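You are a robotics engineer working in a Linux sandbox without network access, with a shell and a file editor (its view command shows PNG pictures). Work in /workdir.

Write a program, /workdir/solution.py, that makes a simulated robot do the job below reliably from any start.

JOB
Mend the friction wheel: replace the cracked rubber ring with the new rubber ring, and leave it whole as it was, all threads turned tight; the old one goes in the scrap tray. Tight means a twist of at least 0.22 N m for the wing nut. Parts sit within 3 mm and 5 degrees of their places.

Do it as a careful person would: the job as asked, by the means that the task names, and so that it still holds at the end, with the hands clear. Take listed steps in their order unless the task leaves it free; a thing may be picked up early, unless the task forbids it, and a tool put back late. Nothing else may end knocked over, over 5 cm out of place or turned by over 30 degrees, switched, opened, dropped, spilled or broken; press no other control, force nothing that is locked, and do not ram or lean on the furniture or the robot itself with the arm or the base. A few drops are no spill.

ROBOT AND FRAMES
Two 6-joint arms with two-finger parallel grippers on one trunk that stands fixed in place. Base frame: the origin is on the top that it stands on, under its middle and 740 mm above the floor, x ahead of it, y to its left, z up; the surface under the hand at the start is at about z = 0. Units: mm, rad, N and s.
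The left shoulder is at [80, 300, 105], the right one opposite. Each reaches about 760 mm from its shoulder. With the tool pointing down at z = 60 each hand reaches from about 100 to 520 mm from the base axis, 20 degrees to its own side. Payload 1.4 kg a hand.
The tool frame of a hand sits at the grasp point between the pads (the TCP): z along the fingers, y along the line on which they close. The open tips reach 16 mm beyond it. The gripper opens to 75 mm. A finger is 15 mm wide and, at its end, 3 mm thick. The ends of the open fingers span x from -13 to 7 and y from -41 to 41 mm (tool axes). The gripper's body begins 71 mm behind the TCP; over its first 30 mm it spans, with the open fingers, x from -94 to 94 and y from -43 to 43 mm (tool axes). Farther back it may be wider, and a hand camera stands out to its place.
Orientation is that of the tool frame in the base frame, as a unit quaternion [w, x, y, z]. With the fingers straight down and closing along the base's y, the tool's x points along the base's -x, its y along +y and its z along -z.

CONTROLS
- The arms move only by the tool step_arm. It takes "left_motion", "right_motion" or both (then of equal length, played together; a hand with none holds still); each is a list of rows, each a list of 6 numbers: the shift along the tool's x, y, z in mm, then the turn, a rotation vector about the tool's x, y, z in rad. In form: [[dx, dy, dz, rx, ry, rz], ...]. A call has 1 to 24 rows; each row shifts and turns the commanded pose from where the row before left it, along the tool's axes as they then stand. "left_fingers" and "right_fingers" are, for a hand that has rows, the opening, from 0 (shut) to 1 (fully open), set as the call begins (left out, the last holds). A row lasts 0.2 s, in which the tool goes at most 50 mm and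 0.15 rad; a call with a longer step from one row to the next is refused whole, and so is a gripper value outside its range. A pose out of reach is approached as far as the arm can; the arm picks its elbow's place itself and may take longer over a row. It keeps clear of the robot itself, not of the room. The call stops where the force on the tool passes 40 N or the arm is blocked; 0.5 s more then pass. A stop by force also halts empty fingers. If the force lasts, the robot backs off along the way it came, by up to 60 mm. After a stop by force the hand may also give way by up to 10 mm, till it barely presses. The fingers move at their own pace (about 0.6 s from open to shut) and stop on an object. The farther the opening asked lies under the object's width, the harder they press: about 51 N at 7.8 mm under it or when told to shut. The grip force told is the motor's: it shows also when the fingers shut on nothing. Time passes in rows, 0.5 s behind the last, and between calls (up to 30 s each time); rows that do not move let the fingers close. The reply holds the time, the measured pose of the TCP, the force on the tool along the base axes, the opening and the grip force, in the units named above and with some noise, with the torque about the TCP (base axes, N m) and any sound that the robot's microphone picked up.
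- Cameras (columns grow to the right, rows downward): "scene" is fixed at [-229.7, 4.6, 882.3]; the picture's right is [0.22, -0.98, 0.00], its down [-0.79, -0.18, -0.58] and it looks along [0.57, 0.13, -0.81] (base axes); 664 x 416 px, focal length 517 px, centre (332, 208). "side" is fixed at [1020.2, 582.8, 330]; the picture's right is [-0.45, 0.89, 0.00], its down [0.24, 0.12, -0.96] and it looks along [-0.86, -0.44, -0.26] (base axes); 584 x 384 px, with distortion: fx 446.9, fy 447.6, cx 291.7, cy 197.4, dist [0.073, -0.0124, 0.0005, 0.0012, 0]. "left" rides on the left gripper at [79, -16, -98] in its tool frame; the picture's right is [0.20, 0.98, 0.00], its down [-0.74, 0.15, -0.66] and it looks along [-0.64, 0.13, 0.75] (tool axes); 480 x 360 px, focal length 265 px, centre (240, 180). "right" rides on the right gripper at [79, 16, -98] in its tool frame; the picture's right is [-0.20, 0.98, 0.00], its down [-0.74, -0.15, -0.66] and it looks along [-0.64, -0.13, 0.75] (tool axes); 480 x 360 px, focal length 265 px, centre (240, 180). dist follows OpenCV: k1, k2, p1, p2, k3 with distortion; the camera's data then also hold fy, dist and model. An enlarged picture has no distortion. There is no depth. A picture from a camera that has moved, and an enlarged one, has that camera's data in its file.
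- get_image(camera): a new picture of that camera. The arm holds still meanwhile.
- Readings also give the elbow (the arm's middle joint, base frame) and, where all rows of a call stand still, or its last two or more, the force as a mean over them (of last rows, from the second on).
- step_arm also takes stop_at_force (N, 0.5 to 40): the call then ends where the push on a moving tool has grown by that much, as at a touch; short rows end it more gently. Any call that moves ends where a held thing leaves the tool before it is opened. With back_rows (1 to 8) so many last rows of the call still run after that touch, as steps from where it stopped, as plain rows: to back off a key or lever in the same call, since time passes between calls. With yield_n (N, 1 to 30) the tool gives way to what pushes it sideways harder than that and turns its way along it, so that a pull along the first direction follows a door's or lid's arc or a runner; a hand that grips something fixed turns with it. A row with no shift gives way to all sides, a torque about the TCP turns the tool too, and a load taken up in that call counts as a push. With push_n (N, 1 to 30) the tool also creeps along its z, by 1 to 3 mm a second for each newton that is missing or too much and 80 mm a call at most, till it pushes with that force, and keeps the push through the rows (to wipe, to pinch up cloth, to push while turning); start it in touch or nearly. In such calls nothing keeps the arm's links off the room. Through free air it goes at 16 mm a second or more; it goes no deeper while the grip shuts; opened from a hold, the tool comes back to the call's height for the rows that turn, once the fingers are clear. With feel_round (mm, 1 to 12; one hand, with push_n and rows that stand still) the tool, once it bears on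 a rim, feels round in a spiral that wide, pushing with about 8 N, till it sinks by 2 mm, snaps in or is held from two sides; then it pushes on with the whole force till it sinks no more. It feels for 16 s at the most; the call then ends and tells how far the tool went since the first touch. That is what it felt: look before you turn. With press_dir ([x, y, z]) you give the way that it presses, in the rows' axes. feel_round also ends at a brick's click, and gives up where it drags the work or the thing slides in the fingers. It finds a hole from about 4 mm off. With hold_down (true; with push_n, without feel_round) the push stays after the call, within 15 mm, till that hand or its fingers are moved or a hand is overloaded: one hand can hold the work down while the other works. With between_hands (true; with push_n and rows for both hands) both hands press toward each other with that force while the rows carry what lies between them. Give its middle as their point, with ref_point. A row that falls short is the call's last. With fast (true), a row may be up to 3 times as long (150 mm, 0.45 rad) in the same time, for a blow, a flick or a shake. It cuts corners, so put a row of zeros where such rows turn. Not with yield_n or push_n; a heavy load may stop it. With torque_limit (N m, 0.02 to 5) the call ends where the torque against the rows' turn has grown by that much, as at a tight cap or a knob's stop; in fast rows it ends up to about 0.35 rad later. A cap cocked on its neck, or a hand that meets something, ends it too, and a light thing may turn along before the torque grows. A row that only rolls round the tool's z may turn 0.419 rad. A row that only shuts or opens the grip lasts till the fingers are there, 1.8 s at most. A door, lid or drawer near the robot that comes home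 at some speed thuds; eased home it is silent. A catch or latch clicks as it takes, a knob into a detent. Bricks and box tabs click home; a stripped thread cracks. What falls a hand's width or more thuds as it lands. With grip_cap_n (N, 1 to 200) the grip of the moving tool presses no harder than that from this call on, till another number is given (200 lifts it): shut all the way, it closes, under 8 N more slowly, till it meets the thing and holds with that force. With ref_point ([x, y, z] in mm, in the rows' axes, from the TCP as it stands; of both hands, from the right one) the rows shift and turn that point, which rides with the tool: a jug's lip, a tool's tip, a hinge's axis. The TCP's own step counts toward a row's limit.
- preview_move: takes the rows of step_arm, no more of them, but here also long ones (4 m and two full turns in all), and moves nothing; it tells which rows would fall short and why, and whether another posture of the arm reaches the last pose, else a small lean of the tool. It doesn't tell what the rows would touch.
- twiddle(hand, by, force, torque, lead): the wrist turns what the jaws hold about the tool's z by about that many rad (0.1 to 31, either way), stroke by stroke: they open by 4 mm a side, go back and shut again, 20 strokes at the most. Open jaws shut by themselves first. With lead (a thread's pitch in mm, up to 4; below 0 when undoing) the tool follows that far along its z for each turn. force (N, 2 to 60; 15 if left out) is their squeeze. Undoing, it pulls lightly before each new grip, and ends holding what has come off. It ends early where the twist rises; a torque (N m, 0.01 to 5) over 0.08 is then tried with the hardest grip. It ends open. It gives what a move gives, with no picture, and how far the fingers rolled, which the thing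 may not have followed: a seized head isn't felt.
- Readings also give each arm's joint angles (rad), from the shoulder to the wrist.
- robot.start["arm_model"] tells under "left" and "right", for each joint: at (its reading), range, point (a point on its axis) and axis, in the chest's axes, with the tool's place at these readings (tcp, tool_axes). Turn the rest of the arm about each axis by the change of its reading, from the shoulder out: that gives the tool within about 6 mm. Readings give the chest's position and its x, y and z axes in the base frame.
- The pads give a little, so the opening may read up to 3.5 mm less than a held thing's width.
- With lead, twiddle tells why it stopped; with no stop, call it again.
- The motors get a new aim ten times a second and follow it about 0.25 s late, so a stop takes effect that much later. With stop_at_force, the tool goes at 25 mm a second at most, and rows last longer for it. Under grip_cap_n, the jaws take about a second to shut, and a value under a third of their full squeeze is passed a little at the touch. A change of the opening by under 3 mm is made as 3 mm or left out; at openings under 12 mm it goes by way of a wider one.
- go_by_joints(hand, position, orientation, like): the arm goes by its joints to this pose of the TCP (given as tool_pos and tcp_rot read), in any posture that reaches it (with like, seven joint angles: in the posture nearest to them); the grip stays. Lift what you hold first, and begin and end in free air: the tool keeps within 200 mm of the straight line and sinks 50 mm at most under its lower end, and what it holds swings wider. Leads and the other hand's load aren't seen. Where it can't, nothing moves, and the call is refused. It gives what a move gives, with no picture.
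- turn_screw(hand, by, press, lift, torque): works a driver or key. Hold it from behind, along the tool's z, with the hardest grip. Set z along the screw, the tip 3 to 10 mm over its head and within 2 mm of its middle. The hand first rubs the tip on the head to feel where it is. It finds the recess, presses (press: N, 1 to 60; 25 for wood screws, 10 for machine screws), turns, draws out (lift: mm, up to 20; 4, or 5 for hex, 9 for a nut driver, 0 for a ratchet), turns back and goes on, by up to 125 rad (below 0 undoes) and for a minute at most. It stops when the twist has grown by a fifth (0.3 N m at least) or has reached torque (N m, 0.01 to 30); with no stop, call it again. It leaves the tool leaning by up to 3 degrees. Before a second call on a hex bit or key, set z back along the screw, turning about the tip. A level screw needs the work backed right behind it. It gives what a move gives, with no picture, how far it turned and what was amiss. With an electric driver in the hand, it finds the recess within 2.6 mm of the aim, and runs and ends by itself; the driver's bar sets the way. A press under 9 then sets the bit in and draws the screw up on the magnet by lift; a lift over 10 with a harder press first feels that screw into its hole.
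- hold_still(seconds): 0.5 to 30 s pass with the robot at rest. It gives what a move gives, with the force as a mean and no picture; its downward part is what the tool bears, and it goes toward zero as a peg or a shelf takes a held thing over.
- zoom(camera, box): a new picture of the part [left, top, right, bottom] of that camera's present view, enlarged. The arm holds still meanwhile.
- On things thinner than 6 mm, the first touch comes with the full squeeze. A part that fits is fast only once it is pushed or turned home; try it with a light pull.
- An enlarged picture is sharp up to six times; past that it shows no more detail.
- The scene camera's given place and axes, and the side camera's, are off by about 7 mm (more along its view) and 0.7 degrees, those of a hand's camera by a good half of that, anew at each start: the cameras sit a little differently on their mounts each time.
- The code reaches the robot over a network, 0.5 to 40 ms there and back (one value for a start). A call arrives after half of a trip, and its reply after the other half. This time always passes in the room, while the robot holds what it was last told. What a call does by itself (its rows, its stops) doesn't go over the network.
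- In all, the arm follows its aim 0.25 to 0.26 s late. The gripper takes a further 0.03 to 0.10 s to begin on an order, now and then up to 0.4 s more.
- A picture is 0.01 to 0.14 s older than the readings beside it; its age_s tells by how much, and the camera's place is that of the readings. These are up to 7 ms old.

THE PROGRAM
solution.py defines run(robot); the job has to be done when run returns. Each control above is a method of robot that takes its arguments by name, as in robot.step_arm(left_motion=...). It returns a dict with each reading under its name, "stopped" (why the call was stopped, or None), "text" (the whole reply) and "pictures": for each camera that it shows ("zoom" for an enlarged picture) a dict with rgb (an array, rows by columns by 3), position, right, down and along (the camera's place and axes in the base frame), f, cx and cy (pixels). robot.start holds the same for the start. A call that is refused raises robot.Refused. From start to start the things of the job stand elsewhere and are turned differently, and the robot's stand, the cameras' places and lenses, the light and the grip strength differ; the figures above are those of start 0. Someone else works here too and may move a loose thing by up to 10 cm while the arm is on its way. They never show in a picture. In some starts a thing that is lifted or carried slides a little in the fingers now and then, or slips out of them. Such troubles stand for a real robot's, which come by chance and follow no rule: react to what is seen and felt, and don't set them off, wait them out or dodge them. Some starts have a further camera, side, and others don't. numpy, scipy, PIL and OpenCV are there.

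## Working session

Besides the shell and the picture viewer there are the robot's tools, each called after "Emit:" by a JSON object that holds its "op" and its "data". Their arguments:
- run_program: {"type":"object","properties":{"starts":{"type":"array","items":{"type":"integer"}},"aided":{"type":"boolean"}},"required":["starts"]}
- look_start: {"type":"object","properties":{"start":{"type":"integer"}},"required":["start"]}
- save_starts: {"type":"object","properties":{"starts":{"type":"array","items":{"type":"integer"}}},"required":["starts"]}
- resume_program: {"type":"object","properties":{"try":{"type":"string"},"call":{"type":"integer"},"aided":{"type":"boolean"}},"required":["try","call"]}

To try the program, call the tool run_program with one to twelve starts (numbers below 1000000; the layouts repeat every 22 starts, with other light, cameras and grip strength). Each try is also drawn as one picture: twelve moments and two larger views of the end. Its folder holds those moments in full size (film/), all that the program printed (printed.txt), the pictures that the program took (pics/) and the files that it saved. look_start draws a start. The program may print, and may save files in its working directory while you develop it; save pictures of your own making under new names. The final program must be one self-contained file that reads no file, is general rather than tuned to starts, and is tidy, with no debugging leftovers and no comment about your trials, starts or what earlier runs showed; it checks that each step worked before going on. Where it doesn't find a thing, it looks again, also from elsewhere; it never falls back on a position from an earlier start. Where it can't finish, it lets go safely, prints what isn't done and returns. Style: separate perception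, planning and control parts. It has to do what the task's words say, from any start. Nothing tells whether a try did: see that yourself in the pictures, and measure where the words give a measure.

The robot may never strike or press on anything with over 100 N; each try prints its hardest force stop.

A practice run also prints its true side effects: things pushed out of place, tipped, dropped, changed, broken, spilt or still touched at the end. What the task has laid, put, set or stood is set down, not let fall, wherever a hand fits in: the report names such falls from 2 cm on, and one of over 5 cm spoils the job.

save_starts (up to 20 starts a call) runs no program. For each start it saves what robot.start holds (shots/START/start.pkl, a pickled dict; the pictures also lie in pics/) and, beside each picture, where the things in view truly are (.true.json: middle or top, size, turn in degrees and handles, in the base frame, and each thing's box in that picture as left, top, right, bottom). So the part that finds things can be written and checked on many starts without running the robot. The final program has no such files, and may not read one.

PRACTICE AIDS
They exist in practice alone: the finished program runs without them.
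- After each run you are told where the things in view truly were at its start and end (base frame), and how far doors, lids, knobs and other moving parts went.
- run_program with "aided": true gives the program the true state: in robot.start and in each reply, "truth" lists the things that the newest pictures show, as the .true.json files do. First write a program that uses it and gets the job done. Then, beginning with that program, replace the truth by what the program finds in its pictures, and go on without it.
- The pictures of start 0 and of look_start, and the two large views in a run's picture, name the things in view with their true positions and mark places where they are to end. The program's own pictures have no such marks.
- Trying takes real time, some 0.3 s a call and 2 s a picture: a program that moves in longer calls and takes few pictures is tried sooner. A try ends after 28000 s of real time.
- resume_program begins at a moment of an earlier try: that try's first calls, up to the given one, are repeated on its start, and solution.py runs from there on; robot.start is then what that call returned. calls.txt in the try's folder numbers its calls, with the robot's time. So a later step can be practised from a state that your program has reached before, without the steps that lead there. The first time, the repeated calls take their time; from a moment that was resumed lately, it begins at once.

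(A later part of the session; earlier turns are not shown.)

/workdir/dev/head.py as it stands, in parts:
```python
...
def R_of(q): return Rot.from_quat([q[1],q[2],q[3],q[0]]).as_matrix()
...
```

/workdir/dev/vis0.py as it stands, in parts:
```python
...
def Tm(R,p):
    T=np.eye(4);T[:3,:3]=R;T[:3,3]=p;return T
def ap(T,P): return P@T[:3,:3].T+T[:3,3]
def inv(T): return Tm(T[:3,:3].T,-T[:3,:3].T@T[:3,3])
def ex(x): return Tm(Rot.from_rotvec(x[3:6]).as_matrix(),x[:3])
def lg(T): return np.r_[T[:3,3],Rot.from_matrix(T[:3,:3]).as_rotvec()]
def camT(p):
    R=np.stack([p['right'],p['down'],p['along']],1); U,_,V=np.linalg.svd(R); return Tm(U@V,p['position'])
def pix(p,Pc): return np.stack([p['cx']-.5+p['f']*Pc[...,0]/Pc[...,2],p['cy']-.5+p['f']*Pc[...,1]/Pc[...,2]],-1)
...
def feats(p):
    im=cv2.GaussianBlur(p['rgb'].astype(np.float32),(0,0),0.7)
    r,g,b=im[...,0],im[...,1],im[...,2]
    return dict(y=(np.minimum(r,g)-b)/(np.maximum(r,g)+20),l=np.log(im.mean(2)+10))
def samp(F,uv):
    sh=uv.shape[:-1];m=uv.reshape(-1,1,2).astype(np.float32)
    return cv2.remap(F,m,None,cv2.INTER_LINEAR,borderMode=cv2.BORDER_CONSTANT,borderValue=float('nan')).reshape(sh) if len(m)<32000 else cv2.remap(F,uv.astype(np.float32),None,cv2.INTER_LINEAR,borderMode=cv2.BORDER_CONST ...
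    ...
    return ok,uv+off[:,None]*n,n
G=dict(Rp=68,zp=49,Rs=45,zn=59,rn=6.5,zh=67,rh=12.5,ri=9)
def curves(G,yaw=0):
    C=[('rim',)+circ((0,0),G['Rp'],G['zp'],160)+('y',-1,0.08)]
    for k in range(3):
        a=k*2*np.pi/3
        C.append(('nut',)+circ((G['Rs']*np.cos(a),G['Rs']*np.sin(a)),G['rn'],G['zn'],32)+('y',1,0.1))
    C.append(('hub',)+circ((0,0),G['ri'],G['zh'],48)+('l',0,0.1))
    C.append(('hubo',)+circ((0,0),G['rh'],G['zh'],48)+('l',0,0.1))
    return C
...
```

View /workdir/dev/a.png

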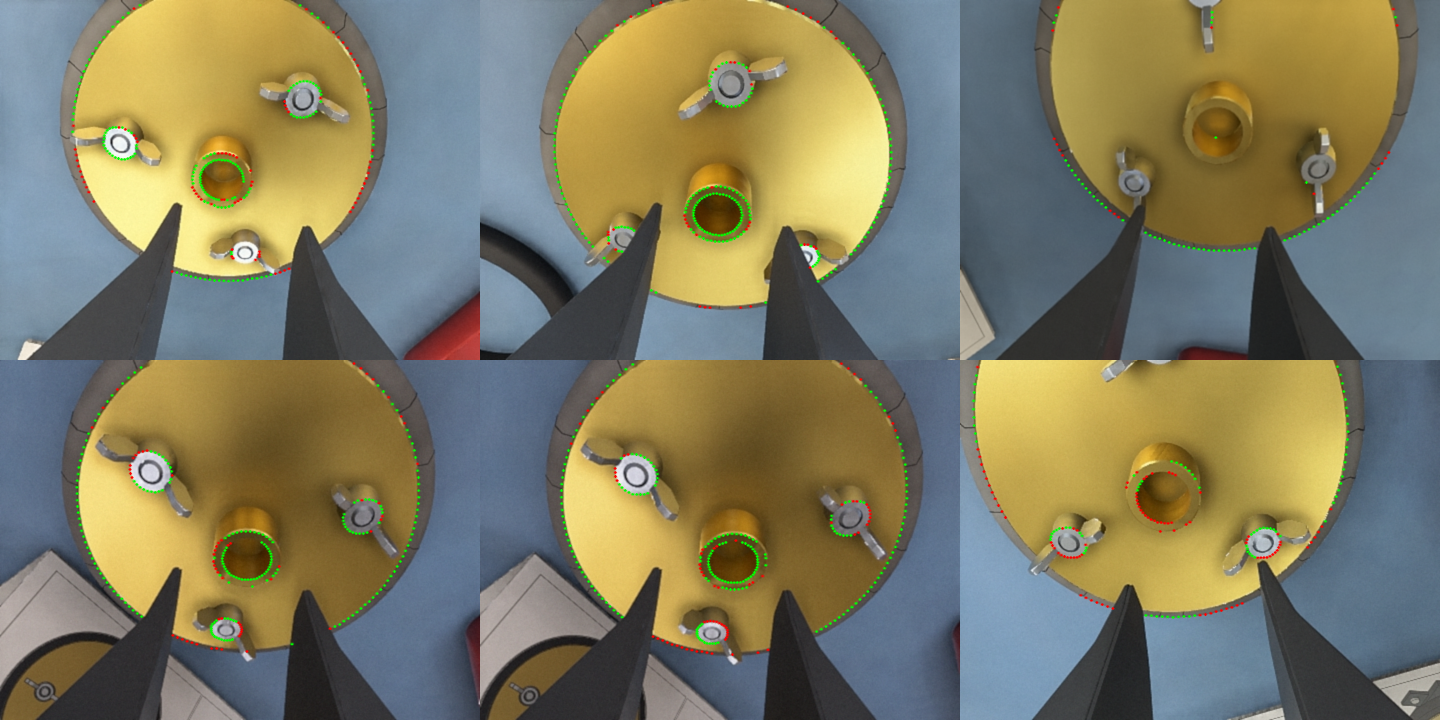

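```bash
cd /workdir; python3 - <<'E'
s=open('dev/vis0.py').read()
s=s.replace("return dict(y=(np.minimum(r,g)-b)/(np.maximum(r,g)+20),l=","return dict(c=np.clip(np.minimum(r,g)-b,0,None)/100,y=(np.minimum(r,g)-b)/(np.maximum(r,g)+20),l=")
s=s.replace("('y',-1,0.08)","('c',-1,0.15)").replace("('y',1,0.1)","('c',1,0.15)")
s=s.replace("zn=59,rn=6.5,zh=67,rh=12.5,ri=9","zn=59.4,rn=7,zh=67.5,rh=12.4,ri=9.2")
open('dev/vis0.py','w').write(s)
E
python3 dev/ba.py 2>&1 | grep -v -i warn
```

```text
{'Rp': 68.0, 'zp': 49.0, 'Rs': 45.05, 'zn': 59.93, 'rn': 7.0, 'zh': 68.09, 'rh': 12.42, 'ri': 9.3} 0.26661542014524353
{'Rp': 68.0, 'zp': 49.0, 'Rs': 45.06, 'zn': 59.96, 'rn': 7.0, 'zh': 68.12, 'rh': 12.42, 'ri': 9.3} 0.19152858543537374
{'Rp': 68.0, 'zp': 49.0, 'Rs': 45.06, 'zn': 59.95, 'rn': 7.0, 'zh': 68.12, 'rh': 12.43, 'ri': 9.3} 0.20155400654558311
```

View /workdir/dev/a.png

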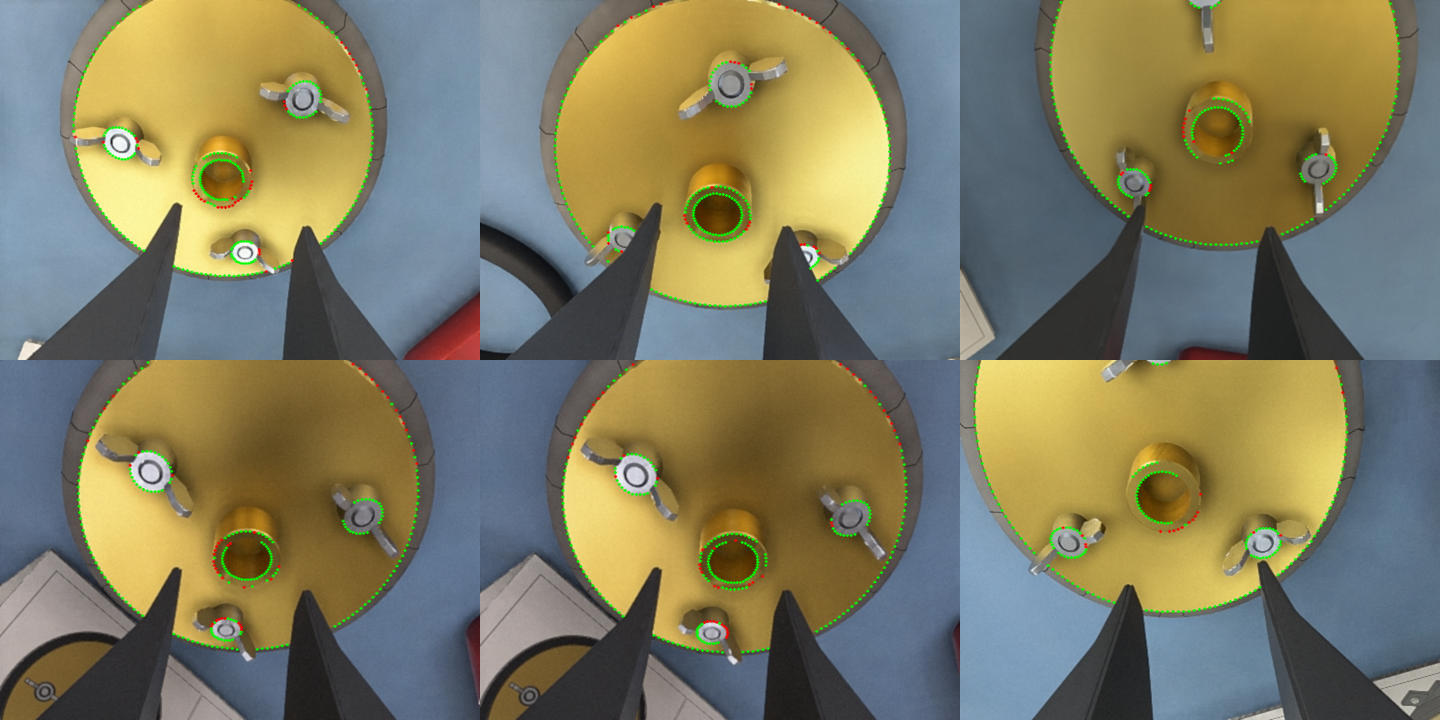

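```bash
cd /workdir; cat > dev/err.py <<'E'
import pickle,sys
sys.path.insert(0,'dev')
from head import *
from vis0 import *
O=pickle.load(open('dev/poses.pkl','rb'))
for run,W,h,last,Tc,T,n in O:
    if run not in('005_start14','005_start21','005_start4'): continue
    Tw=Tm(Rot.from_euler('z',-135 if h=='left' else -45,degrees=True).as_matrix(),[W[0],W[1],-1.5])
    Tt=Tm(R_of(last[h+'_tcp_rot']),last[h+'_tool_pos'])
    Tc_true=Tw@inv(T)
    Tt_true=Tc_true@inv(Tc)@Tt
    e=np.r_[Tt_true[:3,3]-Tt[:3,3],np.degrees(Rot.from_matrix(Tt_true[:3,:3]@Tt[:3,:3].T).as_rotvec())]
    if n=='zoom': print(run[4:],np.array(last[h+'_joint angles'])[[0,1,3,4,5,6]],e, 'd',np.abs(e-e0)[:3].max().round(2),np.abs(e-e0)[3:].max().round(2),(inv(Tt)@Tc)[:3,3].round(1))
    e0=e
E
python3 dev/err.py
```

```text
start14 [0.65 0.46 1.26 1.43 1.58 0.01] [ 1.78  7.   -1.53  0.35  3.29 -3.15] d 0.43 0.28 [ 78.6 -15.6 -97.1]
start14 [0.66 0.46 1.37 1.33 1.57 0.  ] [ 1.8   7.37 -2.13  0.19  3.41 -3.27] d 0.15 0.2 [ 78.4 -15.5 -97.9]
start14 [ 0.66  0.52  1.25  1.36  1.58 -0.  ] [ 2.8   7.59 -2.03  0.06  3.16 -3.3 ] d 0.14 0.09 [ 78.6 -15.6 -97.6]
start14 [0.58 0.43 1.42 1.31 1.57 0.61] [-0.48  7.15 -1.78 -0.09  3.16 -3.62] d 0.13 0.14 [ 78.9 -16.7 -98.3]
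start14 [0.53 0.31 1.57 1.27 1.57 1.28] [-3.39  5.76 -1.38 -0.26  3.03 -3.65] d 0.08 0.18 [ 78.2 -16.2 -98.2]
start14 [0.52 0.23 1.67 1.24 1.57 1.77] [-4.55  5.24 -2.19 -0.03  2.8  -3.72] d 0.17 0.15 [ 78.2 -16.7 -97.7]
start14 [0.54 0.47 1.3  1.37 1.57 0.6 ] [-0.13  6.33 -1.2  -0.42  2.83 -3.35] d 0.47 0.21 [ 77.9 -16.1 -98.3]
start14 [0.66 0.53 1.21 1.4  1.57 0.01] [ 2.46  8.19 -2.55  0.27  3.32 -3.06] d 0.47 0.06 [ 78.3 -16.1 -98.2]
start14 [ 0.72  0.42  1.39  1.35  1.57 -0.63] [ 2.7   5.58 -3.35  0.56  3.45 -3.38] d 0.57 0.18 [ 78.2 -16.5 -98. ]
start14 [ 0.78  0.3   1.57  1.26  1.58 -1.28] [ 1.36  5.42 -5.15  0.99  3.54 -3.24] d 0.07 0.15 [ 78.9 -16.  -97.5]
start14 [ 0.78  0.23  1.66  1.25  1.57 -1.78] [-1.23  3.49 -5.8   1.05  3.34 -3.35] d 0.24 0.16 [ 79.1 -16.1 -97.4]
start14 [ 0.73  0.39  1.45  1.29  1.57 -0.63] [ 1.92  4.29 -3.33  0.51  3.37 -3.73] d 0.17 0.13 [ 78.4 -16.1 -98. ]
start14 [0.66 0.45 1.37 1.32 1.57 0.  ] [ 1.49  5.73 -1.87  0.1   3.18 -3.56] d 0.33 0.16 [ 78.4 -15.2 -97.9]
start14 [0.65 0.17 1.66 1.03 1.57 0.  ] [ 0.06  6.6  -4.9   1.42  2.91 -4.05] d 0.18 0.1 [ 78.1 -16.  -98. ]
start14 [ 0.65  0.59  1.17  1.52  1.57 -0.  ] [ 2.63  5.5  -0.93 -0.5   3.34 -3.02] d 0.39 0.11 [ 78.5 -16.6 -97.5]
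start14 [0.66 0.47 1.36 1.33 1.57 0.  ] [ 1.98  7.46 -2.15  0.12  3.59 -3.24] d 0.04 0.17 [ 78.9 -15.5 -97.3]
start4 [0.26 0.67 0.93 1.53 1.57 0.01] [-0.97 -2.94  0.29 -2.44 -1.89  0.61] d 0.25 0.21 [ 78.2 -16.6 -97.6]
start4 [ 0.27  0.69  0.98  1.48  1.57 -0.  ] [-0.93 -2.88 -0.29 -2.33 -2.    0.5 ] d 0.2 0.18 [ 78.6 -16.5 -97.9]
start4 [ 0.27  0.81  0.81  1.53  1.57 -0.  ] [-1.48 -2.96 -0.81 -2.43 -1.91  0.43] d 0.37 0.11 [ 78.3 -15.9 -97.7]
start4 [0.2  0.63 1.1  1.41 1.57 0.63] [ 0.12 -3.21  0.82 -2.64 -2.21  0.21] d 0.14 0.19 [ 78.5 -16.6 -97.7]
start4 [0.16 0.51 1.28 1.35 1.57 1.29] [ 0.67 -1.39  2.6  -2.61 -2.57  0.11] d 0.2 0.22 [ 78.6 -16.5 -98. ]
start4 [0.15 0.42 1.41 1.32 1.57 1.79] [ 0.36 -0.22  3.63 -2.46 -3.09  0.12] d 0.13 0.19 [ 78.9 -16.5 -97.8]
start4 [0.16 0.7  0.93 1.5  1.57 0.61] [ 0.61 -0.43  1.31 -2.42 -2.4   0.64] d 0.16 0.05 [ 78.9 -16.7 -97.7]
start4 [0.21 0.74 0.86 1.52 1.57 0.31] [-0.24 -1.61  0.71 -2.37 -2.13  0.51] d 0.07 0.04 [ 78.5 -16.6 -97.7]
start4 [ 0.33  0.65  1.04  1.47  1.57 -0.63] [-2.44 -3.46 -0.87 -2.18 -1.67  0.66] d 0.1 0.14 [ 78.2 -16.5 -98. ]
start4 [ 0.37  0.51  1.29  1.35  1.57 -1.3 ] [-3.67 -3.    0.21 -1.97 -1.92  0.45] d 0.26 0.2 [ 77.7 -16.1 -98. ]
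start4 [ 0.38  0.42  1.41  1.31  1.57 -1.79] [-3.77 -2.02  1.26 -2.16 -2.21  0.49] d 0.2 0.12 [ 78.2 -15.8 -97.7]
start4 [ 0.33  0.61  1.12  1.4   1.57 -0.64] [-2.81 -5.13 -0.18 -2.18 -1.64  0.24] d 0.11 0.17 [ 78.1 -16.6 -97.8]
start4 [ 0.27  0.68  1.01  1.46  1.57 -0.  ] [-0.67 -3.92 -0.33 -2.45 -2.08  0.35] d 0.34 0.22 [ 78.2 -16.6 -98. ]
start4 [0.26 0.36 1.41 1.07 1.57 0.01] [-1.51 -4.67  3.77 -2.23 -1.61 -0.37] d 0.22 0.25 [ 78.7 -16.3 -97.4]
start4 [0.26 0.71 0.94 1.52 1.57 0.01] [-1.23 -4.22 -0.63 -2.42 -1.96  0.34] d 0.16 0.12 [ 78.5 -16.8 -97.9]
start4 [0.26 0.69 1.02 1.45 1.57 0.  ] [-1.1  -3.33 -0.78 -2.31 -1.87  0.45] d 0.17 0.21 [ 78.4 -16.8 -97.8]
start21 [0.51 0.5  1.2  1.44 1.57 0.01] [ 1.15  7.48 -2.85  1.58 -1.23 -2.1 ] d 0.15 0.11 [ 79.1  15.8 -96.2]
start21 [0.51 0.5  1.29 1.35 1.57 0.  ] [ 0.99  8.07 -3.11  1.6  -1.14 -2.06] d 0.49 0.18 [ 79.2  15.9 -96.2]
start21 [ 0.52  0.58  1.18  1.39  1.57 -0.  ] [ 1.25  7.37 -3.36  1.7  -1.33 -2.12] d 0.24 0.1 [ 78.6  15.6 -96.3]
start21 [ 0.58  0.47  1.36  1.32  1.57 -0.63] [-2.23  9.48 -3.83  1.61 -1.31 -2.02] d 0.15 0.14 [ 79.4  16.1 -95.9]
start21 [ 0.63  0.35  1.51  1.28  1.57 -1.28] [-5.53  9.2  -3.25  2.01 -1.38 -1.99] d 0.06 0.16 [ 79.2  16.5 -96.2]
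start21 [ 0.64  0.27  1.62  1.25  1.57 -1.77] [-6.66  7.76 -2.37  2.08 -1.44 -2.08] d 0.22 0.07 [ 79.5  17.  -96.5]
start21 [ 0.62  0.52  1.22  1.4   1.57 -0.6 ] [-2.45 10.14 -3.95  1.85 -1.03 -1.81] d 0.21 0.12 [ 79.7  16.4 -96.4]
start21 [ 0.51  0.59  1.12  1.43  1.57 -0.  ] [ 0.73  8.77 -3.14  1.63 -1.45 -1.76] d 0.25 0.15 [ 79.1  15.5 -96.2]
start21 [0.44 0.46 1.32 1.36 1.57 0.63] [ 2.04  5.55 -2.19  1.74 -1.2  -1.71] d 0.08 0.14 [ 78.4  15.3 -96.4]
start21 [0.39 0.35 1.51 1.29 1.57 1.28] [ 1.55  2.85 -0.06  2.16 -1.44 -1.54] d 0.19 0.27 [ 78.1  15.5 -96.1]
start21 [0.39 0.27 1.62 1.25 1.57 1.78] [-0.11  0.48  1.15  2.3  -1.41 -1.81] d 0.26 0.53 [ 78.4  16.1 -95.7]
start21 [0.44 0.44 1.37 1.32 1.57 0.64] [ 2.77  4.49 -1.6   1.88 -1.29 -1.93] d 0.21 0.11 [ 78.6  15.8 -96.2]
start21 [ 0.51  0.5   1.3   1.34  1.57 -0.  ] [ 1.26  7.42 -3.02  1.65 -1.24 -2.03] d 0.08 0.14 [ 78.9  15.9 -96. ]
start21 [ 0.51  0.21  1.61  1.03  1.57 -0.  ] [ 1.36  8.24  1.69  1.67 -0.82 -1.6 ] d 0.28 0.22 [ 79.4  15.5 -96.3]
start21 [ 0.52  0.62  1.12  1.53  1.57 -0.  ] [ 0.69  8.61 -5.28  1.68 -1.6  -2.08] d 0.11 0.13 [ 78.8  15.6 -96.3]
start21 [0.51 0.5  1.31 1.34 1.57 0.  ] [ 0.19  8.58 -3.55  1.45 -1.16 -1.8 ] d 0.18 0.13 [ 78.8  15.5 -96.2]
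```

```bash
cd /workdir; cat > dev/kin.py <<'E'
import pickle,sys
sys.path.insert(0,'dev')
from head import *
from vis0 import *
O=pickle.load(open('dev/poses.pkl','rb'))
JI=[0,1,3,4,5,6]
def chain(am,q):
    T=np.eye(4);ax=[];pt=[]
    for j in JI:
        a=np.array(am['axis'][j]);a/=np.linalg.norm(a);p=np.array(am['point'][j])+[0,0,105]
        ax.append(T[:3,:3]@a);pt.append(ap(T,p))
        R=Rot.from_rotvec(a*(q[j]-am['at'][j])).as_matrix();T=T@Tm(R,p-R@p)
    U,_,V=np.linalg.svd(np.array(am['tool_axes']).T)
    return T@Tm(U@V,np.array(am['tcp'])+[0,0,105]),np.array(ax),np.array(pt)
for run in ['005_start14','005_start21','005_start4','005_start1']:
    L=pickle.load(open(f'runs/{run}/log.pkl','rb'))
    D=[o for o in O if o[0]==run and o[6]=='zoom'];W=D[0][1];h=D[0][2];am=L[0][2]['arm_model'][h]
    Tt=[Tm(R_of(d[3][h+'_tcp_rot']),d[3][h+'_tool_pos']) for d in D]
    C0=inv(Tt[0])@D[0][4]
    qs=[np.array(d[3][h+'_joint angles']) for d in D]
    ch=[chain(am,q) for q in qs]
    # direction of last motion
    allq=[np.array(r[h+'_joint angles']) for n,k,r in L if h+'_joint angles' in r]; 
    sg=[]
    for q in qs:
        i=[k for k,a in enumerate(allq) if np.array_equal(a,q)][0]
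        sg.append(np.clip((allq[i]-allq[i-1])[JI]/0.01,-1,1))
    print(run,'FK-vs-read',np.std([ (c[0][:3,3]-t[:3,3]) for c,t in zip(ch,Tt)],0))
    for src in ['tool','cam','fk']:
      for mode in ['off','off+base','off+base+bl']:
        def res(x):
            out=[]
            Tw=Tm(Rot.from_euler('z',np.radians(-135 if h=='left' else -45)).as_matrix(),[W[0],W[1],-1.5])
            for d,t,c,s in zip(D,Tt,ch,sg):
                dq=x[:6]+(x[18:24]*s if 'bl' in mode else 0)
                E=np.eye(4)
                for a,p,v in zip(c[1],c[2],dq):
                    R=Rot.from_rotvec(a*v).as_matrix();E=E@Tm(R,p-R@p)
                B=ex(x[12:18]*([1,1,1,1,1,1] if 'base' in mode else [1,1,0,0,0,0]))
                t={'tool':t,'cam':d[4]@inv(C0),'fk':c[0]}[src]
                pred=B@E@t@ex(x[6:12])
                e=lg(inv(pred)@Tw@inv(d[5])@inv(C0))
                out.append(np.r_[e[:3],np.degrees(e[3:])*2])
            return np.r_[np.concatenate(out),x[:6]*3,x[6:9]*.1,x[9:12]*40,x[12:15]*.1,x[15:18]*3,x[18:]*10]
        s=least_squares(res,np.zeros(24),x_scale='jac')
        r=s.fun[:len(D)*6].reshape(-1,6)
        print(' ',src,mode,'rms',r.std(0)*[1,1,1,.5,.5,.5],'dq',np.degrees(s.x[:6]).round(1),'cam',s.x[6:9].round(1),np.degrees(s.x[9:12]).round(1),'B',s.x[12:15].round(1),np.degrees(s.x[15:18]).round(1),np.degrees(s.x[18:]) if 'bl' in mode else '') if src=='tool' or 'bl' in mode else 0
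E
python3 dev/kin.py
```

```text
005_start14 FK-vs-read [0.26 0.19 0.27]
  tool off rms [0.61 0.73 0.56 0.15 0.22 0.17] dq [-1.3  0.1  1.4  1.3 -1.5 -4.6] cam [-0.7 -0.9 -2.9] [0.3 0.2 0.1] B [ 6.1 -4.3  0. ] [0. 0. 0.] 
  tool off+base rms [0.61 0.66 0.33 0.14 0.2  0.16] dq [-3.2  0.6  1.9  0.7 -2.6 -5. ] cam [-0.6 -0.9 -2. ] [0.2 0.1 0.1] B [ 0.2 -0.3 -1.1] [ 0.7 -1.  -1.6] 
  tool off+base+bl rms [0.41 0.55 0.26 0.12 0.16 0.11] dq [-2.6  0.5  0.5  1.6 -2.6 -4.6] cam [-0.7 -0.8 -1.7] [0.2 0.2 0.1] B [ 0.8  2.6 -5.1] [ 0.9 -0.7 -1.3] [-0.12 -0.03  0.03 -0.06  0.01 -0.03]
  cam off+base+bl rms [0.43 0.44 0.22 0.09 0.13 0.09] dq [-2.3  0.4  0.6  1.6 -2.3 -4.7] cam [-1.  -0.4 -2.7] [0.3 0.  0.1] B [ 0.5  1.5 -4.9] [ 0.8 -0.3 -1.1] [-0.14 -0.05 -0.   -0.06 -0.05 -0.08]
  fk off+base+bl rms [0.46 0.59 0.31 0.11 0.15 0.13] dq [-2.8  1.   0.5  1.8 -2.5 -4.7] cam [-0.7 -0.9 -3.4] [0.3 0.2 0. ] B [ 0.6  1.2 -6.1] [ 0.5 -1.  -1.5] [-0.12 -0.02  0.04 -0.05 -0.04 -0.05]
005_start21 FK-vs-read [0.2  0.26 0.23]
  tool off rms [0.39 0.47 0.44 0.14 0.16 0.18] dq [-0.3  0.1  0.4 -2.8 -1.1  1.5] cam [-3.9  0.5 -0.4] [0.2 0.5 0. ] B [-10.2  -1.1   0. ] [0. 0. 0.] 
  tool off+base rms [0.38 0.49 0.22 0.1  0.16 0.18] dq [ 1.3  0.1  0.9 -3.5 -1.8  1.3] cam [-3.8  0.6  0.5] [0.3 0.5 0. ] B [-0.  -0.9  0.7] [-0.6 -0.3 -1.9] 
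  tool off+base+bl rms [0.36 0.32 0.18 0.11 0.11 0.11] dq [ 1.5 -0.3  0.3 -3.2 -1.8  0.9] cam [-3.9  0.9  0.4] [ 0.3  0.6 -0. ] B [-0.3  0.6 -1.5] [-0.9  0.3 -2.5] [-0.09 -0.06 -0.06 -0.09 -0.02 -0.08]
  cam off+base+bl rms [0.3  0.28 0.17 0.1  0.11 0.1 ] dq [ 1.6 -0.2  0.3 -3.3 -2.   0.8] cam [-3.8  0.3  1.2] [0.3 0.5 0. ] B [-0.4  0.9 -0.6] [-1.3  0.3 -2.7] [-0.11 -0.07 -0.07 -0.08 -0.03 -0.05]
  fk off+base+bl rms [0.4  0.35 0.26 0.1  0.12 0.11] dq [ 1.3 -0.4  0.5 -3.3 -1.9  0.6] cam [-4.   1.   0.2] [ 0.3  0.6 -0. ] B [-0.5  1.9 -1.9] [-1.1  0.3 -2.6] [-0.11 -0.1  -0.1  -0.12  0.01 -0.09]
005_start4 FK-vs-read [0.25 0.28 0.31]
  tool off rms [0.41 0.66 0.29 0.11 0.15 0.19] dq [-1.1  0.  -0.  -2.8 -1.6 -0.6] cam [-0.4 -1.4 -1.8] [0.2 0.4 0.1] B [-13.5  -2.1   0. ] [0. 0. 0.] 
  tool off+base rms [0.4  0.66 0.27 0.12 0.15 0.19] dq [ 1.4  0.1  0.2 -3.2 -1.7 -0.7] cam [-0.3 -1.5 -1.6] [0.2 0.4 0.1] B [-0.9 -4.6  1.8] [0.1 0.  2.6] 
  tool off+base+bl rms [0.21 0.47 0.26 0.1  0.12 0.12] dq [ 2.1 -0.1 -0.5 -2.8 -1.8 -0.3] cam [-0.7 -1.2 -2.5] [0.2 0.5 0. ] B [-0.5 -1.2 -1. ] [0.3 0.5 2.9] [-0.12 -0.04 -0.02 -0.04  0.02 -0.06]
  cam off+base+bl rms [0.2  0.36 0.19 0.07 0.1  0.08] dq [ 2.2 -0.3 -0.4 -2.8 -1.8 -0.2] cam [-0.8 -1.6 -1.1] [0.3 0.5 0. ] B [-0.3 -0.1 -0.3] [0.3 0.6 2.9] [-0.13 -0.03 -0.01 -0.03 -0.04 -0.05]
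  fk off+base+bl rms [0.28 0.51 0.35 0.08 0.14 0.1 ] dq [ 1.9  0.  -0.2 -3.  -1.6 -0.4] cam [-0.7 -1.3 -2.9] [0.2 0.4 0. ] B [-0.6 -2.1  0.2] [0.1 0.3 2.7] [-0.14 -0.05 -0.05 -0.04 -0.09 -0.07]
005_start1 FK-vs-read [0.17 0.23 0.21]
  tool off rms [0.44 0.47 0.24 0.11 0.21 0.22] dq [-0.4  0.1  0.5 -3.2 -0.7 -1.5] cam [-0.5 -0.3 -3.2] [-0.2  0.3  0. ] B [-11.9  -1.5   0. ] [0. 0. 0.] 
  tool off+base rms [0.43 0.47 0.14 0.11 0.2  0.22] dq [ 1.4  1.   1.  -3.8 -1.  -1.5] cam [-0.5 -0.2 -3.2] [-0.2  0.2  0. ] B [-0.6 -2.5  1.2] [ 0.1 -0.8  1.9] 
  tool off+base+bl rms [0.27 0.28 0.13 0.08 0.18 0.07] dq [ 2.2  0.7  0.2 -3.1 -1.  -1. ] cam [-0.7  0.1 -2.3] [-0.2  0.3  0. ] B [-0.2  0.  -1.3] [ 0.2 -0.5  2.1] [-0.15 -0.04 -0.04 -0.07 -0.04 -0.09]
  cam off+base+bl rms [0.23 0.34 0.19 0.07 0.14 0.08] dq [ 2.   0.6  0.1 -2.9 -0.9 -1.1] cam [-0.3  0.2 -1.9] [-0.2  0.4  0. ] B [-0.3 -0.8 -1.5] [ 0.2 -0.4  2.1] [-0.13 -0.04 -0.04 -0.06  0.03 -0.1 ]
  fk off+base+bl rms [0.23 0.35 0.17 0.07 0.18 0.1 ] dq [ 2.1  0.2 -0.  -2.7 -1.  -1.1] cam [-0.7  0.1 -2.6] [-0.2  0.3  0. ] B [-0.3 -0.8 -3.1] [ 0.3 -0.2  2.1] [-0.13 -0.02 -0.04 -0.06  0.02 -0.09]
```

```bash
cd /workdir; cat > dev/fba.py <<'E'
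import pickle,sys
sys.path.insert(0,'dev')
from head import *
from vis0 import *
def CAM0(h):
    s=1 if h=='right' else -1
    al=np.array([-0.643,-0.133*s,0.7544]);al/=np.linalg.norm(al)
    ri=np.array([-0.2026*s,0.9793,0]);ri-=al*(ri@al);ri/=np.linalg.norm(ri)
    return Tm(np.stack([ri,np.cross(al,ri),al],1),[78.6,16.1*s,-97])
# check nominal
for h in['left','right']:
    A=[]
    for s in range(40):
        st=pickle.load(open(f'shots/{s}/start.pkl','rb'))
        A.append(lg(inv(CAM0(h))@inv(Tm(R_of(st[h+'_tcp_rot']),st[h+'_tool_pos']))@camT(st['pictures'][h])))
    A=np.array(A);print(h,A[:,:3].mean(0),np.degrees(A[:,3:].mean(0)))
# model params: tip z, back lines, outer line
g0=np.array([16, -4,-13.5,-21.5, 6.5,3, 9,6.5])
def segs(g):
    return [((5,0,g[0]),(-2.5,0,g[0]),(0,0,1)),((g[1]-1,0,15),(g[2],0,5),(-1,0,1)),((g[2]-1,0,3.5),(g[3],0,-8),(-1,0,.6)),((g[4],g[5],10),(g[6],g[7],-18),(0,1,0))]
def pts(g,o,side):
    P=[];D=[];N=[]
    for k,(a,b,n) in enumerate(segs(g)):
        a,b,n=[np.array(v,float) for v in(a,b,n)]
        for s in(-1,1):
            if k<3 and s*(s*o/2-16*side)<12: continue
            for t in np.linspace(0.05,0.95,12):
                P.append((a+(b-a)*t+[0,o/2,0])*[1,s,1]);D.append((b-a)*[1,s,1]);N.append(n*[1,s,1])
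    return np.array(P),np.array(D),np.array(N)
def find(p,F,T,P,D,N,reach):
    uv=pix(p,ap(T,P));tg=pix(p,ap(T,P+0.01*D))-uv
    n=np.stack([tg[:,1],-tg[:,0]],1);n/=np.linalg.norm(n,axis=1)[:,None]
    n*=np.sign(((pix(p,ap(T,P+0.1*N))-uv)*n).sum(1))[:,None]
    s=np.arange(-reach-1,reach+1.01,0.5)
    v=samp(F,uv[:,None]+s[None,:,None]*n[:,None])
    g=(v[:,4:]-v[:,:-4]); s=s[2:-2]
    ok=np.isfinite(g).all(1);g=np.nan_to_num(g)
    k=g.argmax(1);i=np.arange(len(k));ok&=(k>0)&(k<g.shape[1]-1)&(g[i,k]>10)
    k=np.clip(k,1,g.shape[1]-2);a,b,c=g[i,k-1],g[i,k],g[i,k+1]
    off=s[k]+0.25*(a-c)/np.minimum(a-2*b+c,-1e-9)
    return ok,uv+off[:,None]*n,n
data=[]
for ri,run in enumerate(['005_start14','005_start4','005_start1','005_start21']):
    L=pickle.load(open(f'runs/{run}/log.pkl','rb'));h='right' if '21' in run else 'left'
    Z=[]
    for n,k,r in L:
        if 'left_tool_pos' in r: last=r
        if n=='zoom': Z.append((ri,h,r['pictures']['zoom'],last[h+'_opening']))
    data+=Z[:6]
Fs=[cv2.GaussianBlur(d[2]['rgb'].astype(np.float32).max(2),(0,0),.7) for d in data]
x=np.r_[g0,np.zeros(24)]
for reach in [25,15,8,4,3,3]:
    E=[]
    for d,F in zip(data,Fs):
        side=1 if d[1]=='right' else -1
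        T=inv(ex(x[8+6*d[0]:14+6*d[0]]*[1,1,1,.01,.01,.01])@CAM0(d[1]))
        E.append(find(d[2],F,T,*pts(x[:8],d[3],side),reach))
    def res(x):
        out=[]
        for d,(ok,e,n) in zip(data,E):
            side=1 if d[1]=='right' else -1
            T=inv(ex(x[8+6*d[0]:14+6*d[0]]*[1,1,1,.01,.01,.01])@CAM0(d[1]))
            out.append(((pix(d[2],ap(T,pts(x[:8],d[3],side)[0]))-e)*n).sum(1)[ok])
        return np.r_[np.concatenate(out),(x[8:].reshape(4,6)*[.1,.1,.1,.5,.5,.5]).ravel(),(x[:8]-g0)*np.r_[10,[0.02]*7]]
    s=least_squares(res,x,loss='soft_l1',f_scale=max(.4,reach/8));x=s.x
    print(reach,np.median(np.abs(s.fun)),np.std(s.fun),x[:8])
print(x[8:].reshape(4,6))
g=x[:8]
for h in ['left','right']:
  A=[]
  for sd in range(40):
    st=pickle.load(open(f'shots/{sd}/start.pkl','rb'));p=st['pictures'][h];side=1 if h=='right' else -1
    F=cv2.GaussianBlur(p['rgb'].astype(np.float32).max(2),(0,0),.7);y=np.zeros(6);M=pts(g,st[h+'_opening'],side)
    for reach in [12,8,4,2]:
        ok,e,n=find(p,F,inv(ex(y*[1,1,1,.01,.01,.01])@CAM0(h)),*M,reach)
        s=least_squares(lambda y:np.r_[((pix(p,ap(inv(ex(y*[1,1,1,.01,.01,.01])@CAM0(h)),M[0]))-e)*n).sum(1)[ok],y*[.05,.05,.05,1,1,1]],y,loss='soft_l1',f_scale=max(.3,reach/8));y=s.x
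    A.append(np.r_[y,np.median(np.abs(s.fun))])
    if sd in(14,4,1,21): print(h,sd,A[-1])
  A=np.array(A);print(h,np.median(A,0),A.mean(0),A.std(0))
E
python3 dev/fba.py
```

```text
left [-0.22  0.48 -0.65] [-0.03  0.02  0.01]
right [ 0.13 -0.77  0.65] [-0.01 -0.02  0.02]
25 0.5902212146955081 4.232175937239761 [ 16.02  -5.55 -15.44 -24.22   6.15   3.15   8.13   7.42]
15 0.4422461434088115 2.264714676514192 [ 16.04   0.12  -9.98 -18.95  11.56   3.21  13.2    7.75]
8 0.35199646470321166 1.2647118841184872 [ 16.01 -11.01 -23.03 -33.68   1.08   3.5   -0.7    8.3 ]
4 0.26102829479089223 0.8854416972152724 [ 16.04   1.86  -8.35 -16.56  13.71   4.04  13.96   9.12]
3 0.2399725556649674 1.415459309590944 [ 15.99  18.08 -10.81 -32.44  21.31   2.28   6.13   8.37]
3 0.2525962012329357 0.653109052428759 [ 16.    -7.99 -18.07 -21.32   7.36   5.05   7.16  10.26]
[[ 0.64 -0.04  6.08  0.12 -0.63  0.05]
 [ 0.74 -1.29  6.55 -0.17  0.24  1.17]
 [ 1.11 -0.26  7.83 -0.79  0.14 -0.39]
 [-2.4   0.25  9.5   0.98  0.05  0.5 ]]
left 1 [ 1.42 -0.58  3.27 -2.44  0.6  -2.57  0.36]
left 4 [ 1.11 -1.41  2.98 -2.49  1.07 -0.02  0.42]
left 14 [ 0.82 -0.69  1.74 -2.59  0.4  -3.2   0.43]
left 21 [ 2.95 -0.42 -0.29 -3.81  0.28 -2.79  0.36]
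left [ 1.64 -0.5   1.3  -2.44  0.54 -2.08  0.37] [ 1.67 -0.85  0.73 -2.24  0.74 -1.95  0.38] [3.26 2.   4.72 1.2  0.62 1.46 0.08]
right 1 [ 3.38  3.76 -1.21  2.94  0.95  1.57  0.34]
right 4 [-0.53  4.55 -3.08  1.75  0.9   2.44  0.37]
right 14 [ 7.52  2.27 -2.81  1.74  0.55  1.92  0.42]
right 21 [-2.1   0.47  4.81  2.24  1.03  2.49  0.34]
right [2.64 0.68 0.63 2.52 0.52 2.47 0.36] [2.59 0.56 0.84 2.34 0.67 2.3  0.36] [3.64 1.95 4.38 0.83 0.45 1.32 0.06]
```

```bash
cd /workdir; python3 - <<'E'
s=open('dev/fba.py').read()
s=s.replace("np.r_[10,[0.02]*7]]","np.r_[10,10,[0.02]*6],(x-xp)*1.0]").replace("    def res(x):\n        out=[]","    xp=x.copy()\n    def res(x):\n        out=[]").replace("[25,15,8,4,3,3]:","[25,15,8,6,6,4,4,3,3,3,3]:")
s=s.replace("g=x[:8]\n","""g=x[:8]
ims=[]
for d,(ok,e,n) in list(zip(data,E))[0:1]+list(zip(data,E))[18:23:4]:
    side=1 if d[1]=='right' else -1
    T=inv(ex(x[8+6*d[0]:14+6*d[0]]*[1,1,1,.01,.01,.01])@CAM0(d[1]))
    im=d[2]['rgb'][:,:,::-1].copy()
    for q in pix(d[2],ap(T,pts(g,d[3],side)[0])): cv2.circle(im,tuple(int(v*8) for v in q),6,(0,0,255),-1,cv2.LINE_AA,3)
    ims.append(im)
cv2.imwrite('dev/a.png',np.hstack(ims))
""")
open('dev/fba.py','w').write(s)
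E
python3 dev/fba.py
```

```text
left [-0.22  0.48 -0.65] [-0.03  0.02  0.01]
right [ 0.13 -0.77  0.65] [-0.01 -0.02  0.02]
25 0.5922851074669796 4.195243754371994 [ 15.97  -3.98 -13.98 -22.88   7.68   3.14   9.43   7.42]
15 0.4382972925309321 2.3076226373547537 [ 16.05  -3.98 -14.13 -23.15   7.47   3.2    9.02   7.73]
8 0.2923601247123599 1.215040447785712 [ 16.05  -3.98 -14.23 -23.3    7.1    3.47   8.07   8.24]
6 0.2867956977771481 1.2139906553645918 [ 16.05  -3.99 -14.27 -23.39   6.99   3.53   7.67   8.48]
6 0.2861173080541804 1.2549594939338518 [ 16.05  -4.   -14.29 -23.43   6.98   3.51   7.54   8.58]
4 0.19684428602864443 0.7165254117049179 [ 16.06  -3.99 -14.34 -23.62   6.63   3.89   6.73   9.01]
4 0.18811834434803837 0.5489121181328251 [ 16.06  -3.99 -14.38 -23.69   6.56   3.93   6.42   9.19]
3 0.1623270086102114 0.42515800378969876 [ 16.06  -4.   -14.4  -23.76   6.59   3.93   6.22   9.21]
3 0.16470518483820604 0.42945052087206065 [ 16.06  -4.   -14.42 -23.77   6.59   3.92   6.17   9.23]
3 0.1590889270426978 0.42965798392613247 [ 16.05  -4.   -14.42 -23.79   6.58   3.92   6.16   9.23]
3 0.16069748582504242 0.42874404135680466 [ 16.05  -4.   -14.43 -23.81   6.58   3.93   6.14   9.23]
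[[-0.32 -0.1   0.59  0.27 -0.29 -0.12]
 [-0.24 -1.36  0.98  0.01  0.33  1.04]
 [ 0.15 -0.34  2.34 -0.73  0.41 -0.73]
 [-3.35  0.33  3.98  0.84  0.05  0.7 ]]
left 1 [ 0.21 -0.15  2.56 -0.23  0.34  0.02  0.08]
left 4 [-0.47 -1.43  1.63 -0.52  0.83  0.48  0.16]
left 14 [-0.44 -0.13  0.92  0.11  0.18 -0.33  0.1 ]
left 21 [ 1.68  0.18 -1.27 -1.12  0.12 -0.32  0.12]
left [ 0.74 -0.14  0.47 -0.21  0.22 -0.1   0.12] [ 0.52 -0.51  0.03 -0.26  0.34 -0.14  0.13] [3.29 2.1  4.6  0.33 0.29 0.43 0.04]
right 1 [ 2.17  3.38 -1.95  1.21  0.39 -0.34  0.1 ]
right 4 [-1.7   4.19 -3.96 -0.01  0.32  0.65  0.12]
right 14 [ 6.23  1.93 -3.5   0.4   0.1   0.53  0.12]
right 21 [-3.34  0.28  4.26  0.78  0.55  0.67  0.12]
right [1.42 0.29 0.06 0.41 0.2  0.38 0.1 ] [1.27 0.2  0.06 0.43 0.22 0.43 0.11] [3.58 1.96 4.4  0.37 0.17 0.45 0.03]
```

View /workdir/dev/a.png

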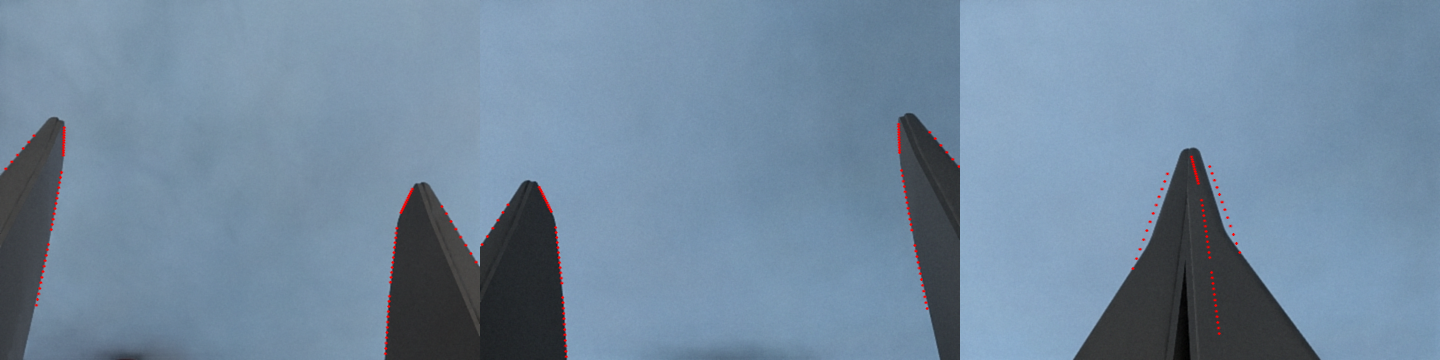

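```bash
cd /workdir; python3 - <<'E'
s=open('dev/fba.py').read()
s=s.replace("g0=np.array([16, -4,-13.5,-21.5, 6.5,3, 9,6.5])","g0=np.array([16, -4,-14.2,-23.3, 8,2.5, 11,5.0])")
s=s.replace("if k<3 and s*(s*o/2-16*side)<12: continue","if k<3 and (s*(s*o/2-16*side)<12 or o<25): continue")
s=s.replace("(g[6],g[7],-18)","(g[6],g[7],-14)")
open('dev/fba.py','w').write(s)
E
python3 dev/fba.py | tail -17
```

```text
3 0.1628980644075742 0.4023067411120495 [ 16.05  -4.   -14.44 -23.82   6.63   3.88   6.38   8.41]
3 0.1629113438669842 0.403013406564577 [ 16.05  -4.   -14.44 -23.83   6.63   3.88   6.38   8.41]
3 0.16203258186859024 0.4018832375846786 [ 16.05  -4.   -14.45 -23.84   6.62   3.88   6.36   8.41]
[[-0.31 -0.07  0.58  0.37 -0.35 -0.04]
 [-0.22 -1.32  0.95  0.13  0.31  1.14]
 [ 0.16 -0.3   2.31 -0.6   0.33 -0.6 ]
 [-3.33  0.3   3.96  0.72  0.11  0.61]]
left 1 [ 0.26 -0.15  2.57 -0.21  0.28  0.04  0.09]
left 4 [-0.43 -1.41  1.71 -0.57  0.31  0.57  0.13]
left 14 [-0.38 -0.12  0.95  0.13  0.14 -0.3   0.11]
left 21 [ 1.75  0.23 -1.28 -0.98  0.12 -0.2   0.12]
left [ 0.8  -0.13  0.5  -0.21  0.15 -0.1   0.11] [ 0.57 -0.5   0.05 -0.27  0.2  -0.11  0.12] [3.29 2.11 4.61 0.33 0.18 0.43 0.04]
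right 1 [ 2.22  3.36 -1.93  1.15  0.27 -0.42  0.1 ]
right 4 [-1.63  4.19 -3.94 -0.02  0.1   0.67  0.1 ]
right 14 [ 6.27  1.93 -3.49  0.41  0.03  0.54  0.11]
right 21 [-3.32  0.28  4.3   0.8   0.32  0.63  0.11]
right [1.46 0.29 0.09 0.39 0.11 0.42 0.1 ] [1.3  0.2  0.09 0.44 0.12 0.42 0.1 ] [3.58 1.96 4.39 0.38 0.15 0.41 0.02]
```

View /workdir/dev/a.png

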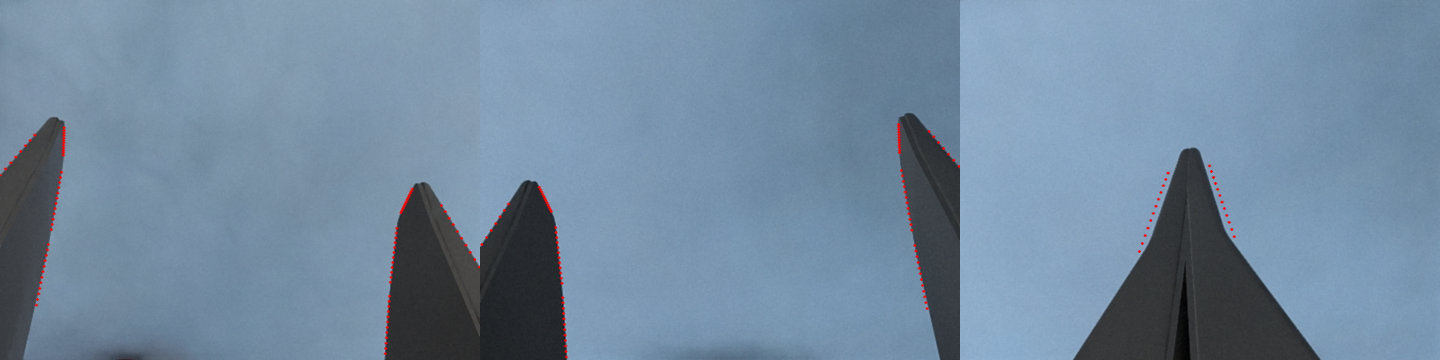

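```bash
cd /workdir; cat > dev/hull.py <<'E'
import pickle,sys
sys.path.insert(0,'dev')
from head import *
from vis0 import *
s=1
al=np.array([-0.643,-0.133*s,0.7544]);al/=np.linalg.norm(al)
ri=np.array([-0.2026*s,0.9793,0]);ri-=al*(ri@al);ri/=np.linalg.norm(ri)
C=ex(np.array([-4.13,0.3,3.96,0.0072,0.001,0.006]))@Tm(np.stack([ri,np.cross(al,ri),al],1),[78.6,16.1*s,-97])
L=pickle.load(open(f'runs/005_start21/log.pkl','rb'));Z=[]
for n,k,r in L:
    if 'left_tool_pos' in r: last=r
    if n=='get_image': Z.append((r['pictures']['right'],last['right_opening']))
TIP=np.array([(6,0,16),(6,2.5,15),(-5,0,16),(-15.5,0,5),(-25,0,-8),(6,8.5,-14),(6,11,-27),(12,0,-27),(-38,0,-30)])
ROOT=np.array([(6,11,-27),(12,0,-27),(-38,0,-30),(-55,0,-68),(20,0,-68),(20,16,-70),(0,40,-66)])
ims=[]
for p,o in [Z[0],Z[2]]:
    im=cv2.resize((255*(p['rgb'][:,:,::-1]/255.)**.6).astype(np.uint8),None,fx=1.5,fy=1.5)
    for sg in(-1,1):
        for H in (TIP,ROOT):
            uv=(pix(p,ap(inv(C),(H+[0,o/2,0])*[1,sg,1]))+.5)*1.5
            cv2.polylines(im,[cv2.convexHull(uv.astype(np.int32))],True,(0,0,255),1)
    ims.append(im)
cv2.imwrite('dev/a.png',np.hstack(ims))
E
python3 dev/hull.py
```

```text
(no output)
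```

View /workdir/dev/a.png

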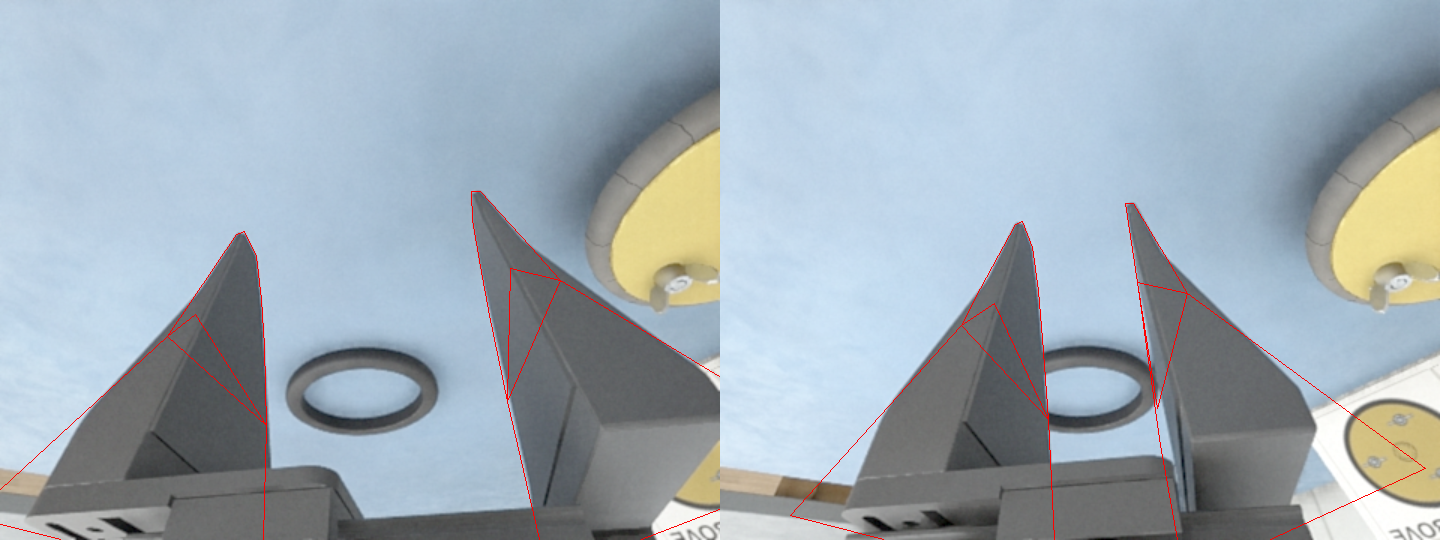

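```bash
cd /workdir; cat > dev/wing.py <<'E'
import pickle,sys
sys.path.insert(0,'dev')
from head import *
from vis0 import *
O=pickle.load(open('dev/poses.pkl','rb'))
pics=[]
for run in ['005_start14','005_start4','005_start1','005_start21']:
    L=pickle.load(open(f'runs/{run}/log.pkl','rb'))
    pics+=[list(r['pictures'].values())[0] for n,k,r in L if n in('zoom','get_image')][12:]
C=[]
for o,p in zip(O,pics):
    if o[6]!='zoom': continue
    T=o[5];c=inv(T)[:3,3]
    for k in range(3):
        s=np.array([45*np.cos(k*2.0944),45*np.sin(k*2.0944),50]);d=c-s
        uv=pix(p,ap(T,s+[0,0,10]))
        if 40<uv[0]<440 and 40<uv[1]<320 and (uv[1]<190 or uv[0]<130 or uv[0]>350): C.append((abs(d[1])/np.linalg.norm(d),T,p,s,np.sign(d[1])))
C.sort(key=lambda c:-c[0]);ims=[]
for sc,T,p,s,sg in C[:12:3]:
    X,Z=np.meshgrid(np.arange(-24,24,1/14),np.arange(26,-4,-1/14))
    P=np.stack([X,X*0+1.5*sg,Z],-1)+s
    uv=pix(p,ap(T,P)).astype(np.float32)
    im=cv2.remap(p['rgb'][:,:,::-1],uv[...,0],uv[...,1],cv2.INTER_CUBIC)
    for x in range(-20,24,5): cv2.line(im,((x+24)*14,0),((x+24)*14,600),(0,0,255) if x==0 else (0,160,0),1)
    for z in range(0,26,5): cv2.line(im,(0,(26-z)*14),(700,(26-z)*14),(0,0,255) if z==0 else (0,160,0),1)
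    ims.append(im);print(sc)
cv2.imwrite('dev/a.png',np.vstack([np.hstack(ims[:2]),np.hstack(ims[2:4])]))
E
python3 dev/wing.py
```

```text
0.6705402406817519
0.4988971135773788
0.4850762765370286
0.4661359837299347
```

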